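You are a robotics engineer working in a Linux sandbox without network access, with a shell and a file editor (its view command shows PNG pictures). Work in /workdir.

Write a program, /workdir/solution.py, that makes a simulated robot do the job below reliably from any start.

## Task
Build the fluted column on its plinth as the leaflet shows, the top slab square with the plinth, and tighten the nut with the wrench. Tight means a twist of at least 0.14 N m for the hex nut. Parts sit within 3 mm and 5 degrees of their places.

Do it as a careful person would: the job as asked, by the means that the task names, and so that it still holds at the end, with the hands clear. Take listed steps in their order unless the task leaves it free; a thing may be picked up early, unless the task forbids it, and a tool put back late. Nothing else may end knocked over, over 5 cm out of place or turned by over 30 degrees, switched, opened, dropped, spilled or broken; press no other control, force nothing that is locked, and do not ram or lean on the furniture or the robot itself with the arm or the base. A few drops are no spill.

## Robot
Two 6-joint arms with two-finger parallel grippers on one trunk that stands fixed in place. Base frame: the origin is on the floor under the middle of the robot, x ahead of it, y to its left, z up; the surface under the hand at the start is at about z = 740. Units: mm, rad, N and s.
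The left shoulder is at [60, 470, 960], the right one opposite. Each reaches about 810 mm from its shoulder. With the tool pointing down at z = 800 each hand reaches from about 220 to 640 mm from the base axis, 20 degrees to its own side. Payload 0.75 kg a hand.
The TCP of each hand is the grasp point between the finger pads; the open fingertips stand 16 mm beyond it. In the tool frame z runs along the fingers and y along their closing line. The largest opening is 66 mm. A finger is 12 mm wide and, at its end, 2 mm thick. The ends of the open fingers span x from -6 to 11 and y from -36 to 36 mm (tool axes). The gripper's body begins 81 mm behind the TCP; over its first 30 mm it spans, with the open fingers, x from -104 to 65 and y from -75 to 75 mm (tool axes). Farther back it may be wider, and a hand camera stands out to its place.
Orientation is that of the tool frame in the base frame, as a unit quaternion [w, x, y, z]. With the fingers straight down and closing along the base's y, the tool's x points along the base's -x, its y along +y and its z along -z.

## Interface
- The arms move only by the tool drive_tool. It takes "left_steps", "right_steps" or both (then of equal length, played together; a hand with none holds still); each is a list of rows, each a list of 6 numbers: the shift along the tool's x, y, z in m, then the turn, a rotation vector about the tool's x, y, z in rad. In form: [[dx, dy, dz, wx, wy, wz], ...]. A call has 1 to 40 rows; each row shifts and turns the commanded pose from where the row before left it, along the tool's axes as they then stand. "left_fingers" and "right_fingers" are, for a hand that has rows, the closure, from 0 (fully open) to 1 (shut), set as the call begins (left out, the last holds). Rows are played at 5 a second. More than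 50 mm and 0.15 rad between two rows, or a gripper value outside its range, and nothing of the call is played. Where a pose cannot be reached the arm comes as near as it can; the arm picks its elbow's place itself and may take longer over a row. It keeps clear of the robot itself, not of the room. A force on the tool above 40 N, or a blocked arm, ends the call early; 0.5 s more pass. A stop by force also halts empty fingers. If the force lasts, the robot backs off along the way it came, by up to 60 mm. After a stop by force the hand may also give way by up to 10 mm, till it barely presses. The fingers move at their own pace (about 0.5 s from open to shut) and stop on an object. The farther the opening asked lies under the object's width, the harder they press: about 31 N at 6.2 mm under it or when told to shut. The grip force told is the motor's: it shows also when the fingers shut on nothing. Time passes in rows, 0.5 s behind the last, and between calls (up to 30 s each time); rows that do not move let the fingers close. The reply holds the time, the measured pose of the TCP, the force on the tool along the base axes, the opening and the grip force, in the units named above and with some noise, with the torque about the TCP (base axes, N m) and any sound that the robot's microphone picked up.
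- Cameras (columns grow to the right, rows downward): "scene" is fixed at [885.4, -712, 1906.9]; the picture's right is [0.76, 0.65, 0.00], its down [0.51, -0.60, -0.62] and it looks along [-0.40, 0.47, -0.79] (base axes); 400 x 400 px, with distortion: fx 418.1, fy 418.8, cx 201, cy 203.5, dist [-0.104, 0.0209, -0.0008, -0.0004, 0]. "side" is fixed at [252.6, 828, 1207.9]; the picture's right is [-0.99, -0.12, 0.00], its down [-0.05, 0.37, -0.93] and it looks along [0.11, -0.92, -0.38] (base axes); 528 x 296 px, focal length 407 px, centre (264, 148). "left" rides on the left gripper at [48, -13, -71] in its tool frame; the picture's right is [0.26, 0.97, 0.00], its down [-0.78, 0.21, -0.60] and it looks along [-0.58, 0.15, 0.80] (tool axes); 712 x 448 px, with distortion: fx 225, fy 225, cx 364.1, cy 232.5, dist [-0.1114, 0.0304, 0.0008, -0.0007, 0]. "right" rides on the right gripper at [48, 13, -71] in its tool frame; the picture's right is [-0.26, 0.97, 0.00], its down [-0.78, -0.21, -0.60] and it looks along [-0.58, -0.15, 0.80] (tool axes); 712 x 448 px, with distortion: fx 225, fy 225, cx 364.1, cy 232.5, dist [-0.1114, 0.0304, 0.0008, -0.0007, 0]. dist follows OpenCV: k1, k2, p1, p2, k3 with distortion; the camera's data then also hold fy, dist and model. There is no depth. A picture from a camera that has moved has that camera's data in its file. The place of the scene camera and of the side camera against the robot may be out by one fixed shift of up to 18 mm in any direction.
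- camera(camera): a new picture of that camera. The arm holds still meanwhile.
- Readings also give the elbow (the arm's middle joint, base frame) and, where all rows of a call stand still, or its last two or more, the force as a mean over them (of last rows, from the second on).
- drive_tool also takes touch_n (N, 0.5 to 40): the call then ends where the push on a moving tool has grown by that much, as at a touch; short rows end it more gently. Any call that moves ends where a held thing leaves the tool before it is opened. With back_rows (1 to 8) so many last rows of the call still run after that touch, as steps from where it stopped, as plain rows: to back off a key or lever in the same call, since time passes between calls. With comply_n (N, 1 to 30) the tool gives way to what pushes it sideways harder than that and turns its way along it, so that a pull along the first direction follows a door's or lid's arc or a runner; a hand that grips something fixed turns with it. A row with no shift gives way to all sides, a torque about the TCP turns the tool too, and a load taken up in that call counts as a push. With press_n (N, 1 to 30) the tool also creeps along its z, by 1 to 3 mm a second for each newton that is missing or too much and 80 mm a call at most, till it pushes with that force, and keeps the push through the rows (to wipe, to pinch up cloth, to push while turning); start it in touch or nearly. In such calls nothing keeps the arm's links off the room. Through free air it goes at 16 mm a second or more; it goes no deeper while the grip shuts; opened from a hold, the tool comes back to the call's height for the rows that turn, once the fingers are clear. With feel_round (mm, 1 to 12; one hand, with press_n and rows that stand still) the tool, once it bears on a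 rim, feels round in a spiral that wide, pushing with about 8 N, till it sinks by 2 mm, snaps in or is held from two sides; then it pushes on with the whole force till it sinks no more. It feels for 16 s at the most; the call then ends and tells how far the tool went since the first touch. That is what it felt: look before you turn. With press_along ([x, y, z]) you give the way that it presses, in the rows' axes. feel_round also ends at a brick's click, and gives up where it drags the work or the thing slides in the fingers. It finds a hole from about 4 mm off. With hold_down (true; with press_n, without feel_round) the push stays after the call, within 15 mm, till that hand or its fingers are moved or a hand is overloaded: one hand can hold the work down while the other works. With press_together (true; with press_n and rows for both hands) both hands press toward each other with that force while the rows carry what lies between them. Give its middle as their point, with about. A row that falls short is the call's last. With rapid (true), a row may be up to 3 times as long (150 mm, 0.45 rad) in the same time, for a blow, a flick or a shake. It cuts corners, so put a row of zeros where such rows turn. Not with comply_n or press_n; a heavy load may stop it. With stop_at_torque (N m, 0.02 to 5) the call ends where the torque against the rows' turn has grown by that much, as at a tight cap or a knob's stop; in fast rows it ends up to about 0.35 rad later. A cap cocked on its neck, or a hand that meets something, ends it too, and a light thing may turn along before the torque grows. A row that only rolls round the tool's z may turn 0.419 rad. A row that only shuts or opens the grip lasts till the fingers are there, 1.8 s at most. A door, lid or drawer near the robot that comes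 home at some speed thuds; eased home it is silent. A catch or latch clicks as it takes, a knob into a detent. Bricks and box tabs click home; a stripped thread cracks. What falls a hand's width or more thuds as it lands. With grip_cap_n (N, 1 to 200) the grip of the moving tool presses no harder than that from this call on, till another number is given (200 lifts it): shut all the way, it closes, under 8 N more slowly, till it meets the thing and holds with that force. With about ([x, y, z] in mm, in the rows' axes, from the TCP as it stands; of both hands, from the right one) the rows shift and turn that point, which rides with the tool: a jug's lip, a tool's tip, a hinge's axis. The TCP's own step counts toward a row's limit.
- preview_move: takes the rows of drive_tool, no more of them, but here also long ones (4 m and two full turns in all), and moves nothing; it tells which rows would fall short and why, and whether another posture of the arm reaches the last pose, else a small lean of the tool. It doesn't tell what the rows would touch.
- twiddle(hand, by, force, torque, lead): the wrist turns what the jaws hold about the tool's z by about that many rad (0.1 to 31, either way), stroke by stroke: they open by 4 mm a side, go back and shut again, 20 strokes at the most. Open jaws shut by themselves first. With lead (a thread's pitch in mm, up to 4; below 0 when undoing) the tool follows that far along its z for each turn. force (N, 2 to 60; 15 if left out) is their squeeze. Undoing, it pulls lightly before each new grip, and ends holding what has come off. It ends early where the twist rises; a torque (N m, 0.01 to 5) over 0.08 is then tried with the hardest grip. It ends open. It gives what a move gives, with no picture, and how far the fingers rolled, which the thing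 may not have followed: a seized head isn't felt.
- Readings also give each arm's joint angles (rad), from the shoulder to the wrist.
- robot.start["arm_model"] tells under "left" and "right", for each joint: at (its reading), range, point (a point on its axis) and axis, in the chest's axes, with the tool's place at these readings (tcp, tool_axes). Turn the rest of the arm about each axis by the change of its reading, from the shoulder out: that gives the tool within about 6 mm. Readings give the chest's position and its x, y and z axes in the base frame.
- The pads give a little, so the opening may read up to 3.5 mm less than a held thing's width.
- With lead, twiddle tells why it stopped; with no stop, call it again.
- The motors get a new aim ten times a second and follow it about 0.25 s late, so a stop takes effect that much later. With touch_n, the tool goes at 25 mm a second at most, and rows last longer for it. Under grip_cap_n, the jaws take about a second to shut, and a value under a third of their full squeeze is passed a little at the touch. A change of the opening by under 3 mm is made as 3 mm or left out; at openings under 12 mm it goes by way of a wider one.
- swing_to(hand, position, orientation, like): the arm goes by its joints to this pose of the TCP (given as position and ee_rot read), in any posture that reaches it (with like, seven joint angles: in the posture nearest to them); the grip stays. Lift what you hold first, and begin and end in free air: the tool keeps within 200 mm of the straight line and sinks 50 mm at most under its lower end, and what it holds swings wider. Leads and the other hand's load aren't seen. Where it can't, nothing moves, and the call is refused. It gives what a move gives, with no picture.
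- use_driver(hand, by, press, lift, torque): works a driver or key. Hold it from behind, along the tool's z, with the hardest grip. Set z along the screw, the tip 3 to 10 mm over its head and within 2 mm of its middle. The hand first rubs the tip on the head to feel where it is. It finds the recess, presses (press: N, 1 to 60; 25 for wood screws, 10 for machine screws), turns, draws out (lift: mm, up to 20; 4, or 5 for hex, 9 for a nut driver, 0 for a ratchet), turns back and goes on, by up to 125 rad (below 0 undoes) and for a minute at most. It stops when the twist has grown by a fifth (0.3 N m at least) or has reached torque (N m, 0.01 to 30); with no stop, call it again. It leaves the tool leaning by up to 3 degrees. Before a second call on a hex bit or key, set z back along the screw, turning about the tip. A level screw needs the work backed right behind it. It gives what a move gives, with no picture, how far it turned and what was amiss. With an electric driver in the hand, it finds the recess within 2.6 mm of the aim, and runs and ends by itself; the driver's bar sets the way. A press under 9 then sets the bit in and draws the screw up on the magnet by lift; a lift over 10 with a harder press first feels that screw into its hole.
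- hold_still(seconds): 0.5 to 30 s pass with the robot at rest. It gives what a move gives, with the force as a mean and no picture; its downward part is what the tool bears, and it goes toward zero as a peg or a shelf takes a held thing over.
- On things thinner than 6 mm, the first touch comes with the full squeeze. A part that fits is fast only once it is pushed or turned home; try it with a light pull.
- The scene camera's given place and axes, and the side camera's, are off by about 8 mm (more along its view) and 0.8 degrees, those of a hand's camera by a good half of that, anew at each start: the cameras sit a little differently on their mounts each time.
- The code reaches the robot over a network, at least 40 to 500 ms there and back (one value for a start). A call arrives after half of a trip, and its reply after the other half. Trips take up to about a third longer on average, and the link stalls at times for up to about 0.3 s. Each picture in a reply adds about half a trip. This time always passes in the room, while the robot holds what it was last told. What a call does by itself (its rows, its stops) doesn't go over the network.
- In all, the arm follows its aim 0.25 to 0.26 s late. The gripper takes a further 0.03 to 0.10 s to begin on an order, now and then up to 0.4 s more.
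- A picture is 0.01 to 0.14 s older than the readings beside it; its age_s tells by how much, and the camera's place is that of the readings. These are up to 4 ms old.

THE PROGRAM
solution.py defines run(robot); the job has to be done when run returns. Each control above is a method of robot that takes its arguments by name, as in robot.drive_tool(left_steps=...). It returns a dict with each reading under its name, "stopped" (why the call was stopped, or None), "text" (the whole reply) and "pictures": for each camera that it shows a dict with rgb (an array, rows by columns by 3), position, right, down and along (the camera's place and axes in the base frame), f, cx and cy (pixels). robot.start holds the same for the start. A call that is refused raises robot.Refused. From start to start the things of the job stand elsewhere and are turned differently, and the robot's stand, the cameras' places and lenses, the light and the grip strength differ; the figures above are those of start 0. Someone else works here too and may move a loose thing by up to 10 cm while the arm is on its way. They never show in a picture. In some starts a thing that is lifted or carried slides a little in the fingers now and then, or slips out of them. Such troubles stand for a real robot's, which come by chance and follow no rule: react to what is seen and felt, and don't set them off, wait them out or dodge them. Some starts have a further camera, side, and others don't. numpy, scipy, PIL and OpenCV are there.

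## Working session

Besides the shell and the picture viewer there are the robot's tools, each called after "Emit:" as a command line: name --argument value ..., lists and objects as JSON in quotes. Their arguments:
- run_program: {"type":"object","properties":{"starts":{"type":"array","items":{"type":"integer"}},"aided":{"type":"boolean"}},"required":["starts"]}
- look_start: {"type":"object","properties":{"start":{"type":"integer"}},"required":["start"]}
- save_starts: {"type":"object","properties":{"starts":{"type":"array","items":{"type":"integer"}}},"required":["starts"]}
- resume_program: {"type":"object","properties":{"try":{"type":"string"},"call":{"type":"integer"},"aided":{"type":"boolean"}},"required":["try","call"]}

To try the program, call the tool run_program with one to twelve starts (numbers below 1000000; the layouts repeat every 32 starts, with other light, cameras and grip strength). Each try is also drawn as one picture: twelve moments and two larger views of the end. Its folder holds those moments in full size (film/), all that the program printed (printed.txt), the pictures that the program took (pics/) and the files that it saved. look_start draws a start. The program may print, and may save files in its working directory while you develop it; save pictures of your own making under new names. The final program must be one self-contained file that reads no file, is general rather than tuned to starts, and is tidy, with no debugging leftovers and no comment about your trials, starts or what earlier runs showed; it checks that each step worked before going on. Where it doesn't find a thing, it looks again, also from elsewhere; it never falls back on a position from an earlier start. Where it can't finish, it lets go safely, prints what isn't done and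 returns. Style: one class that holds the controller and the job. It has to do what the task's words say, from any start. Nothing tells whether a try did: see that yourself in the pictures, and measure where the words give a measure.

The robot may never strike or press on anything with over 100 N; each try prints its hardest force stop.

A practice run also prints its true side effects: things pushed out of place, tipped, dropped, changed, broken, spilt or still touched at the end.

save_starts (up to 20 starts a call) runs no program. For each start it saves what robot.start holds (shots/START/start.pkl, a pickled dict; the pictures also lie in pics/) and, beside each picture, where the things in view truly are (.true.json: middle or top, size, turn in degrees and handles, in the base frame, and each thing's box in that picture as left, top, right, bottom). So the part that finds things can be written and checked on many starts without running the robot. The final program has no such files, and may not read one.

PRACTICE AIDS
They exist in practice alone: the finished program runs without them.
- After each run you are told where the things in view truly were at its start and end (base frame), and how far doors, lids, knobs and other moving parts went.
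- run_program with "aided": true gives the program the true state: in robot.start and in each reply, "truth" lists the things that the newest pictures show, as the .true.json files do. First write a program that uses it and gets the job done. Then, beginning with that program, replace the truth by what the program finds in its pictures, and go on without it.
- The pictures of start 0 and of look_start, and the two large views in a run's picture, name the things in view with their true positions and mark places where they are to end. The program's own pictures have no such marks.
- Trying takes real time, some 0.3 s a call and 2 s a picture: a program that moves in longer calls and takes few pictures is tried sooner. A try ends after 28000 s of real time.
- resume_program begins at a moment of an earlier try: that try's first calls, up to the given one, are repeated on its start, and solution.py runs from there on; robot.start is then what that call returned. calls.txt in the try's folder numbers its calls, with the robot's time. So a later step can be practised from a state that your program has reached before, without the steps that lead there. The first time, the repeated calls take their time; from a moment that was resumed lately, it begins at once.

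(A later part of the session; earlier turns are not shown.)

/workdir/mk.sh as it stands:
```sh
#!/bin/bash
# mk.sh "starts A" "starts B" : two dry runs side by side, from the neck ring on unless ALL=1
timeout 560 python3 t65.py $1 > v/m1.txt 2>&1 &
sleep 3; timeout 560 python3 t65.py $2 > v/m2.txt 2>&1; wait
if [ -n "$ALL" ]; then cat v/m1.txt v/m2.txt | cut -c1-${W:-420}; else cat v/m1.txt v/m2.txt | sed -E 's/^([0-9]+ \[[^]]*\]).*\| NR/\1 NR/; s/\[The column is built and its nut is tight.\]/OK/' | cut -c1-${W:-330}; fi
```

```bash
cd /workdir && wc -l src/*.py && grep -n "140" src/*.py
```

```text
   304 src/10_geom.py
    39 src/15_hand.py
   207 src/20_plan.py
   211 src/25_mesh.py
   169 src/30_parts.py
   143 src/40_find.py
   417 src/50_ctrl.py
   151 src/55_stock.py
   353 src/60_carry.py
   308 src/70_job.py
    85 src/80_run.py
  2387 total
src/60_carry.py:64:    def staged(self, part, takes, puts=None, away=140, ignoring=(), stance=np.eye(4)):
src/60_carry.py:84:        upright = [stop for cramped, stops in self.stops(part, np.eye(4), 140, ignoring)[::7] for stop in stops]
src/60_carry.py:85:        return self.staged(part, takes, upright, 140, ignoring, levelled(STAVE.mesh, part.pose, 0))
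src/60_carry.py:96:        staged = self.staged(part, takes, puts, 140 if ways else 240, ignoring)
src/60_carry.py:276:        places = self.free_spots(part, np.eye(4), 140) + self.free_spots(part, levelled(part.kind.mesh, part.pose, 0), 140)
src/60_carry.py:303:        for step, length in itertools.product(circle(1, 16), (25, 50, 90, 140)):
```

```bash
cd /workdir && cat src/60_carry.py
```

```text
    # ------------------------------------------------------------ planning a carry

    def loose(self, kind=None):
        return [part for part in self.parts if (kind is None or part.kind is kind) and part.fitted is None]

    def column(self):
        return [part for part in self.parts if part.fitted is not None]

    def whim(self, kind):
        """Random extra costs for a kind's grasps, so that what went wrong is tried in another way."""
        return self.rng.uniform(0, min(self.setbacks, 3), len(kind.grasps)) + self.rng.uniform(0, min(self.setbacks, 3))

    def round_about(self, part, ignoring=()):
        """The solids that fingers at a part have to miss.  They may brush what it lies on, but not a ledge beside it."""
        floor, body = apply(part.pose, part.kind.mesh.points)[:, 2].min(), apply(part.pose, part.kind.balls[:, :3])
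        ledges = [s for s in self.standing(self.parts) if 2.5 < top_of(s) - floor < 8 and is_level(part.pose) and distance_to(s, body).min() > 0]
        return self.standing([part, *ignoring], sunk=4) + ledges

    def takes(self, part, ignoring=(), besides=()):
        """Stations for taking a part from where it lies; a ring that hangs on the tenons has to rise farther."""
        lift = LIFT * (2 if part.kind in TOP_RINGS and self.off_axis(part.pose) < 20 else 1)
        solids = self.round_about(part, ignoring) + moved(part.kind.solids, part.pose) + list(besides)
        return [Station(hand, part.kind, [shift(z=lift) @ pose, pose], solids, TAKE_PLAY, self.whim(part.kind))
                for hand in SIDE for pose in alike(part.kind, part.pose)]

    def column_to_come(self, kind):
        """The solids of the column as it may stand by the time that a part of this kind is due."""
        return moved([SHAFT] + [CAPITAL] * (kind is not STAVE), self.plinth.pose)

    def hemmed_in_later(self, part):
        """Whether a part will be much harder to reach once the column stands."""
        own = np.array([hold.cost for hold in part.kind.grasps])
        now, later = (min(*[(costs + own).min() for costs in cheapest(self.takes(part, self.loose(), besides), len(own)).values()], 20)
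                      for besides in ([], self.column_to_come(part.kind)))
        return later > max(now + 3.5, 8) and self.off_axis(part.pose) > 65

    def puts(self, part, ways, ignoring=()):
        """Stations for bringing a part along one of these ways, each a list of its poses, an extra cost, and perhaps a hand."""
        solids, balls = self.standing([part, *ignoring], sunk=4), part.kind.balls
        loose = [s for other in self.loose() if other not in (part, *ignoring) for s in moved(other.kind.solids, other.pose)]
        return [Station(hand, part.kind, way, solids, PUT_PLAY, extra) for way, extra, *only in ways for hand in only or SIDE
                if clearances(apply(way[1], balls[:, :3]), balls[:, 3], loose, 9).min() > 4]

    def free_spots(self, part, stance, away):
        """Poses of a part in this stance on bare places, at least that far from the plinth, each with a cost for being cramped or near the edge."""
        mesh, spots, solids = part.kind.mesh, at_height(SPOTS, self.table), self.standing([part])[1:]
        stance = shift(*-apply(stance, mesh.middle)[:2]) @ stance
        radius = np.linalg.norm(apply(stance, mesh.points)[:, :2], axis=1).max()
        room = np.minimum(clearances(spots + 6 * UP, radius, solids, 90), 0.6 * clearances(spots + 120 * UP, radius, solids, 150))
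        margin, height = self.survey.margin(spots), apply(stance, mesh.points)[:, 2].max()
        keep = (room > 22) & (np.linalg.norm(spots - self.plinth.pose[:3, 3], axis=1) > away) & (margin > radius + 20)
        return [(shift(*spot) @ rot_z(yaw) @ stance, cost) for spot, cost in zip(spots[keep], 60 / room[keep] + height / margin[keep])
                for yaw in deg(np.arange(0, 360 / part.kind.turns, 30))]

    def stops(self, part, stance, away, ignoring):
        """For each free spot its cost, and the stations for setting a part down there and for taking it up again."""
        kind = part.kind
        solids = self.standing([part, *ignoring], sunk=4) + self.column_to_come(kind)
        return [(cramped, [Station(hand, kind, [shift(z=LIFT) @ pose] * 2 + [pose], solids + moved(kind.solids, rest), TAKE_PLAY)
                           for hand in SIDE for pose in alike(kind, rest)])
                for rest, cramped in self.free_spots(part, stance, away)]

    def staged(self, part, takes, puts=None, away=140, ignoring=(), stance=np.eye(4)):
        """The cheapest carry to a bare place, from which another grasp leads on to one of the puts."""
        own = np.array([hold.cost for hold in part.kind.grasps])
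        ends = [cheapest(stations, len(own)) for stations in (takes, puts) if stations is not None]
        if not all(np.isfinite(list(end.values())).any() for end in ends):
            return None
        options = [(sum(min((stop.bound + end[stop.hand] + own).min() for stop in stops) for end in ends) + cramped, cramped, stops)
                   for cramped, stops in self.stops(part, stance, away, ignoring)]
        best = None
        for bound, cramped, stops in sorted(options, key=lambda option: option[0])[:60]:
            if bound + 0.7 >= (best.cost if best else np.inf):
                break
            legs = [best_carry(takes, stops, 60)] + ([best_carry(stops, puts, 60)] if puts else [])
            if all(legs) and sum(leg.cost for leg in legs) + cramped < (best.cost if best else np.inf):
                best = legs[0]
                best.cost, best.staged = sum(leg.cost for leg in legs) + cramped, True
        return best

    def relaid(self, part, takes, ignoring):
        """The carry that lays a lying stave down again in such a way that it can be stood up from there."""
        upright = [stop for cramped, stops in self.stops(part, np.eye(4), 140, ignoring)[::7] for stop in stops]
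        return self.staged(part, takes, upright, 140, ignoring, levelled(STAVE.mesh, part.pose, 0))

    def route(self, part, ways, ignoring=(), regrip=1.5):
        """The next carry that gets a part onto one of these ways, or nearer to that; None if there is none.

        Without ways, the part is to go to a bare place."""
        takes = self.takes(part, ignoring)
        puts = self.puts(part, ways, ignoring) if ways else None
        direct = best_carry(takes, puts or [])
        if puts == [] or (direct and direct.cost < AWKWARD + regrip):
            return direct
        staged = self.staged(part, takes, puts, 140 if ways else 240, ignoring)
        if not direct and part.kind is STAVE and part.pose[2, 2] < 0.7 and (not staged or staged.cost > 3 * AWKWARD + regrip):
            return self.relaid(part, takes, ignoring) or staged
        return staged if staged and (not direct or staged.cost + regrip < direct.cost) else direct

    def burdens(self, part):
        """The loose parts that lie on this one."""
        raised = [s for z in range(6, 25, 4) for s in moved(part.kind.solids, shift(z=z) @ part.pose)]
        return [other for other in self.loose()
                if other is not part and clearances(apply(other.pose, other.kind.balls[:, :3]), 0.0, raised, 3).min() < 2.5
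                and apply(other.pose, other.kind.mesh.middle)[2] > apply(part.pose, part.kind.mesh.middle)[2] - 3]

    def in_the_way(self, part, ways):
        """The loose parts that have to go before this one can be carried; none if that would not help."""
        ends = np.array([part.pose[:3, 3]] + [way[-1][:3, 3] for way, *_ in ways[:1]])
        near = sorted((other for other in self.loose() if other is not part),
                      key=lambda other: np.linalg.norm(ends - other.pose[:3, 3] - other.kind.height / 2 * UP, axis=1).min() - other.kind.height)[:5]
        groups = itertools.chain(*(itertools.combinations(near, count) for count in (1, 2)), [near])
        if self.route(part, ways, near, regrip=np.inf):
            return next((group for group in groups if self.route(part, ways, group, regrip=np.inf)), near)
        return []

    # ------------------------------------------------------------ carrying

    def sight(self, view):
        """How far the column so far seems moved in this picture, by what is left of the arm's errors.

        Once the slab is on, the rod's tip has the last word, since the slab has play round the tenons."""
        column = [(part.kind.mesh, part.pose) for part in self.column()]
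        others = [(part.kind.mesh, view.tools[hand] @ part.in_hand) for hand, part in self.held.items() if part]
        others += [(part.kind.mesh, part.pose) for part in self.loose() if part.in_hand is None]
        pivot = self.on_plinth(np.clip(view.eye[2] - TABLE - 100, 0, ROD_TOP))
        fit = fit_pose(joined(column, pivot), pivot, [view], [1.5, 1.5, 1.0, 0.002, 0.002, 0.003], (7, 4, 2.5), others)
        if fit.score < 0.3 or fit.count < 40:
            return np.eye(4)
        change = fit.pose @ inv(pivot)
        if any(part.kind is SLAB for part in self.column()):
            others += [(part.kind.mesh, change @ part.pose) for part in self.column() if part.kind in (SLAB, STRAP, NUT)]
            tip = fit_pose(ROD_TIP, change @ self.plinth.pose, [view], [0.8, 0.8, 0.1, 0, 0, 0], (4, 2.5), others, spacing=1.2)
            if tip.score > 0.45 and tip.count > 15:
                return tip.pose @ inv(self.plinth.pose)
        return change

    def aligned(self, view, seeming=np.eye(4)):
        """The view, moved so that the column appears in its place, or displaced by so much."""
        view.move(seeming @ inv(self.sight(view)))
        return view

    def check(self, part, views, slack, depth):
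        """Fits a part's pose to close pictures, which have to show it within about so many mm across and in height, if it is in sight."""
        mesh = part.kind.mesh
        across = np.linalg.norm(((mesh.points - mesh.middle) @ part.pose[:2, :3].T), axis=1).max()
        fit, whole = (fit_on_level(mesh, part.pose, views, slack, depth, 0.001 if is_level(part.pose) else 1.5 / mesh.radius,
                                   0.02 + 0.6 * slack / across, reaches, blockers)
                      for reaches, blockers in (((10, 5, 3), self.blockers([part])), ((3,), [])))
        if fit.score > SEEN:
            part.pose = fit.pose @ (rot_z(heading(inv(fit.pose) @ part.pose)) if part.kind.turns == ROUND else np.eye(4))
        elif fit.count > 0.4 * whole.count:
            raise Trouble(f"the {part.kind.name} is not where it was expected")
        return fit

    def take(self, part, carry):
        """Picks the part up after two close looks at it; with a lift below zero, the fingers only press on it."""
        hand, hold = carry.hand, carry.grasp
        self.park(OTHER[hand])
        self.fingers(hand, hold.width + 2 * carry.play)
        part.pose = carry.start
        self.travel(hand, inverse(hand, part.pose @ hold.tool @ shift(z=-BACK_OFF)))
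        views = [self.picture(hand)]
        self.check(part, views, 2.0, 0.7)
        self.slide(hand, part.pose @ hold.tool @ shift(z=-18), rest=2)
        views.append(self.picture(hand))
        self.check(part, views, 1.2, 1.5)
        T = part.pose @ hold.tool
        self.slide(hand, T, speed=4, rest=1)
        self.settle(hand, T, shift(*TIP), [1.2, 0.9, 0.9, 1.5, 2, 1.5], tries=4, learn=False)
        if carry.lift > 0:
            self.fingers(hand, 0, rest=2)
            if not (hold.width - 4.5 if carry.lift > 10 else 4) < self.width(hand) < hold.width + 4:
                raise Trouble(f"the {part.kind.name} is not between the fingers")
        part.in_hand = inv(self.tool(hand)) @ part.pose
        part.in_hand[1, 3] -= apply(part.in_hand @ hold.tool, TIP)[1]
        part.fitted, self.held[hand] = None, part
        if part.kind is SPANNER and self.spanner_home is None:
            self.spanner_home = part.pose
        self.withdraw(hand, shift(z=carry.lift) @ self.tool(hand))

    def gauge(self, hand, within=0.8):
        """Finds how the load sits in the fingers and how the hand stands to the column.

        The other hand looks too if it is watching, or if the load has slid and the own camera leaves doubt."""
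        part, views = self.held[hand], [self.picture(hand)]
        mesh, expected, others = part.kind.mesh, part.in_hand, self.blockers()
        pivot = inv(expected) @ shift(*TIP)
        loosely = spread_about(pivot, [1.5, 0.7, 2.0, 0.06, 0.06, 0.06])
        slid = [expected @ pivot @ twist_pose(step * sign) @ inv(pivot) for step in np.diag([0, 0, 5, 0.15, 0.15, 0.15])[2:] for sign in (-1, 1)]
        firm = fit_pose(mesh, expected, views, spread_about(pivot, [0.6, 0.5, 0.6, 0.025, 0.004, 0.025]), (8, 4, 3), others, carrier=hand)
        fit = best_fit(mesh, [expected] + slid, views, loosely, others, hand)
        fit = firm if firm.score > 0.45 and firm.support > 0.93 * fit.support else fit
        part.in_hand = fit.pose
        self.local = self.sight(views[0])
        for attempt in range(1 if self.watcher else 2):
            if not self.watcher and (fit is firm or (fit.score > 0.45 and fit.doubt[:2].max() < within)):
                break
            if self.watcher or self.face(OTHER[hand], apply(self.tool(hand) @ fit.pose, mesh.middle * 0.5), 130 + mesh.radius / 2,
                                         unlike=[view.eye for view in views]):
                views.append(self.aligned(self.picture(OTHER[hand]), self.local))
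                fit = best_fit(mesh, [fit.pose, expected] + slid, views, loosely, others, hand)
                part.in_hand = fit.pose
        if fit.score < 0.3:
            part.in_hand = expected
            raise Trouble(f"the {part.kind.name} is not to be seen in the hand")
        if part.kind.turns == ROUND:
            part.in_hand = part.in_hand @ rot_z(heading(inv(part.in_hand) @ expected))
        if self.watcher:
            pose = views[0].tools[hand] @ part.in_hand
            seen = fit_pose(mesh, pose, views[1:], [0.7, 0.7, 0.7, 0.003, 0.003, 0.003], (4, 2.5), others)
            if seen.score > 0.45 and seen.count > 20:
                self.local = pose @ inv(seen.pose) @ self.local
        return fit

    def watch(self, hand, poses, elevation):
        """Posts the other hand where it sees the load from another side, clear of it at these poses, and gauges the load."""
        part = self.held[hand]
        tools = [pose @ inv(part.in_hand) for pose in poses]
        Q = inverse(hand, np.array(tools + [tools[-1] @ shift(z=-BACK_OFF)]))
        keep_off = [s for q in Q[~np.isnan(Q).any(1)] for s in arm_solids(hand, q, self.width(hand) + 8)]
        keep_off += [s for pose in poses for s in moved(part.kind.solids, pose)]
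        point = poses[-1][:3, 3] + (part.kind.height + 6 if part.kind in TOP_RINGS else 4) * UP
        if self.face(OTHER[hand], point, 105 + part.kind.mesh.radius / 3, elevation=elevation, keep_off=keep_off,
                     unlike=[(tools[-1] @ MOUNT[hand])[:3, 3]]):
            self.watcher = OTHER[hand]
        self.gauge(hand)

    def guide(self, hand, poses, allowed, speed=5.0, tries=10, touching=False):
        """Brings the load straight through these poses; returns what is still amiss at the last, in its own axes."""
        part = self.held[hand]
        way = [self.local @ pose @ inv(part.in_hand) for pose in poses]
        self.slide(hand, *way, speed=speed, rest=1, learn=not touching)
        return self.settle(hand, way[-1], part.in_hand, allowed, tries, learn=not touching)

    def load_pose(self, hand):
        return inv(self.local) @ self.tool(hand) @ self.held[hand].in_hand

    def convey(self, hand, way):
        """Takes the load to the second pose of its way and finds how it sits in the hand."""
        tool = inv(self.held[hand].in_hand)
        self.travel(hand, inverse(hand, way[0] @ tool))
        if gap(*way[:2])[0] > 1:
            self.slide(hand, way[1] @ tool, speed=14, rest=2)
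        self.gauge(hand)

    def let_go(self, hand, resting, mishaps=()):
        """Opens the fingers a little, backs them off the load, and finds where it has come to rest: as meant, or near a mishap."""
        part, released = self.held[hand], self.load_pose(hand)
        part.pose, part.in_hand, self.held[hand] = resting, None, None
        self.trail[hand] = [self.tool(hand) @ shift(z=-BACK_OFF)]
        self.fingers(hand, self.width(hand) + 2 * PUT_PLAY + 2, rest=3)
        self.withdraw(hand, rest=2)
        views = [self.aligned(self.picture(eye)) for eye in (hand, self.watcher) if eye]
        starts = [between(resting, released, share) for share in np.linspace(0, 1, int(gap(resting, released)[0] / 6) + 2)]
        fit = best_fit(part.kind.mesh, starts + list(mishaps), views, [1.2, 1.2, 1.5, 0.02, 0.02, 0.04], self.blockers([part]))
        if fit.score < SEEN:
            raise Trouble(f"the {part.kind.name} did not stay where it was put")
        part.pose = fit.pose

    def lower(self, hand, resting):
        self.local = np.eye(4)
        self.guide(hand, [shift(z=6) @ resting], [3, 3, 1.5, 0.5, 0.5, 3], tries=5)
        self.guide(hand, [resting], [3, 3, 1.2, 0.8, 0.8, 3], speed=2, tries=0, touching=True)
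        self.let_go(hand, resting)

    def set_down(self, hand, way):
        self.convey(hand, way)
        self.lower(hand, way[-1])

    def unload(self, hand):
        """Sets the load down in the grasp that it has: the spanner where it was first found, else on a bare place if there is one."""
        part = self.held[hand]
        as_held = Record(grasps=[Record(tool=inv(part.in_hand), width=self.width(hand))])
        places = self.free_spots(part, np.eye(4), 140) + self.free_spots(part, levelled(part.kind.mesh, part.pose, 0), 140)
        solids = self.standing(sunk=4)
        stations = [Station(hand, as_held, [shift(z=LIFT) @ pose] * 2 + [pose], solids, PUT_PLAY, extra)
                    for pose, extra in places + [(self.spanner_home, -20) if part.kind is SPANNER else (part.pose, 20)]]
        for station in sorted(stations, key=lambda station: station.bound[0])[:80]:
            if np.isfinite(station.bound[0]) and np.isfinite(station.cost(0)):
                self.travel(hand, inverse(hand, station.way[0] @ inv(part.in_hand)))
                with suppress(Trouble):
                    self.gauge(hand)
                return self.lower(hand, station.way[-1])
        raise Trouble(f"there is no place to set the {part.kind.name} down")

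    def set_aside(self, group):
        """Carries one of these parts to a bare place; False if none of them can be carried."""
        for part in group:
            carry = None if self.burdens(part) else self.route(part, [])
            if carry:
                self.take(part, carry)
                self.set_down(carry.hand, carry.way)
                return True
        return False

    def drags(self, part, pose):
        """Straight ways, as shifts, that take a part from this pose to where there is more room, each with a cost."""
        balls, mesh, drags = part.kind.balls, part.kind.mesh, []
        lowest = apply(pose, mesh.points)[:, 2].min()
        around = [s for s in self.standing([part]) if top_of(s) > lowest + 3.5]
        for step, length in itertools.product(circle(1, 16), (25, 50, 90, 140)):
            way = [shift(*step * length * share) for share in np.linspace(0, 1, 6)]
            room = np.array([clearances(apply(T @ pose, balls[:, :3]), balls[:, 3], around, 60).min() for T in way])
            middle = apply(way[-1] @ pose, mesh.middle)
            if room.min() > min(room[0], 5) - 0.5 and room[-1] > 12 and self.survey.margin(middle) > mesh.radius:
                far = min(np.linalg.norm((middle - shoulder)[:2]) for shoulder in SHOULDER.values())
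                drags.append((way, 60 / room[-1] + 300 / max(clearances(middle + 120 * UP, 0.0, around, 110), 1) + length / 50
                              + max(far - 550, 0) / 15 + max(-room[0] - 2, 0)))
        return drags

    def tug_clear(self, part):
        """Drags a part that is hemmed in, by whatever of it the fingers can reach, to where there is more room."""
        solids, options = self.round_about(part), []
        for pose, holds, hand in itertools.product(alike(part.kind, part.pose), getattr(part.kind, "tugs", []), SIDE):
            takes = [Station(hand, holds, [shift(z=holds.lift) @ pose, pose], solids, 3.0, self.whim(holds))]
            if np.isfinite(cheapest(takes, len(holds.grasps))[hand]).any():
                puts = [Station(hand, holds, [T @ pose for T in way], solids, 3.0, cost) for way, cost in self.drags(part, pose @ holds.swing)]
                options += [(carry, holds.swing) for carry in [best_carry(takes, puts)] if carry]
        if not options:
            raise Trouble(f"there is no way to carry the {part.kind.name}")
        carry, swing = min(options, key=lambda option: option[0].cost)
        self.take(part, carry)
        hand, start = carry.hand, part.pose
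        self.slide(hand, shift(*(carry.way[-1] - carry.start)[:3, 3]) @ shift(z=carry.lift) @ start @ inv(part.in_hand), speed=5, rest=2, learn=False)
        self.local = np.eye(4)
        gone, tip = (self.load_pose(hand) - start)[:2, 3], shift(*apply(self.tool(hand), TIP))
        resting = shift(*gone) @ start @ swing
        self.let_go(hand, resting, [tip @ rot_z(turn) @ inv(tip) @ resting for turn in deg([-50, -37, -25, -12, 12, 25, 37, 50])]
                    + [shift(*-gone * share) @ resting for share in np.linspace(0, 1, 12)])

    def bring(self, part, ways):
        """Fetches a part onto one of these ways, or else to a bare place; clears the way or changes the grasp where need be."""
        regrip = 1.5
        for attempt in range(7):
            if part.kind is NUT:
                self.inspect_nut(part)
            burdens = self.burdens(part)
            carry = None if burdens else self.route(part, ways, regrip=regrip)
            if not carry:
                if not self.set_aside(burdens or self.in_the_way(part, ways)):
                    self.tug_clear(burdens[0] if burdens else part)
                continue
            self.take(part, carry)
            if not carry.staged:
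                self.convey(carry.hand, carry.way)
                return carry
            self.set_down(carry.hand, carry.way)
            if not ways:
                return carry
            regrip += 5
        raise Trouble(f"the {part.kind.name} could not be fetched")
```

```bash
cd /workdir && sed -i 's/(25, 50, 90, 140))/(25, 50, 90))/' src/60_carry.py && ./mk.sh "27 11" "20 19 15" 2>&1 | cut -c1-400
```

```text
27 [465. -60.] NRr-20(3.3) <189,38,134> FRr-20(2.7) <214,37,130> SLr-30(3.0) <164,31,172> STl-20(19.2) TUG[587. 144.  88.]>[621. 227.  88.] STl-40(9.4) <179,33,142> NUr-20(4.5) <175,33,168> sweep 60 lean -30 SPr+0(4.7) <179,34,164> (+26>-28:52) (+35>-1:85) OK calls 408 t 692 cpu 23
11 [465.  40.] NRr-40(4.1) <180,39,134> FRr-40(3.5) <187,47,117> SLr-40(3.4) <166,37,157> STr-50(18.4) TUG[585. -41. 124.]>[ 551. -124.  124.] STr-40(11.1) TUG[ 551. -124.  124.]>[ 514. -155.   -6.] STr-50(3.6) <159,39,152> NUl-20(6.7) <183,36,85> sweep 120 lean -40 SPl-10(4.3) <171,36,77> (-2>-32:28) (+31>-32:88) OK calls 494 t
20 [ 465. -110.] NRr-20(3.2) <193,28,70> FRr-10(2.6) <206,27,118> SLr-20(2.7) <183,25,87> STr-40(9.2) TUG[ 453. -205.    1.]>[ 453. -255. -179.] STr+10(2.9) <195,15,44> NUr-20(3.0) <175,33,168> sweep 180 lean 0 SPr+10(4.1) <200,30,178> (+30>-60:88) OK calls 392 t 666 cpu 23
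19 [515. -10.] NRr-30(3.9) <205,38,123> FRr-30(3.7) <210,38,126> SLr-40(3.3) <190,42,81> STl-50(7.1) <171,32,111> NUr-30(13.3) TUG[390. -12. -91.]>[372. -30. -91.] NUr-40(5.3) <172,24,138> sweep 60 lean -40 SPl-30(5.0) <164,43,79> (-2>-32:27) (+31>-32:87) OK calls 429 t 705 cpu 22
15 [465. -10.] NRr-30(3.7) <168,49,149> FRr-30(3.2) <184,50,124> SLr-40(3.3) <183,25,87> STl-30(5.3) <184,24,143> NUr-30(12.3) TUG[343. -14. -89.]>[361. -32.  91.] NUl-30(6.0) <171,20,76> sweep 60 lean -30 SPl-20(4.6) <167,44,70> (+1>-29:28) (+34>-29:88) OK calls 433 t 702 cpu 19
```

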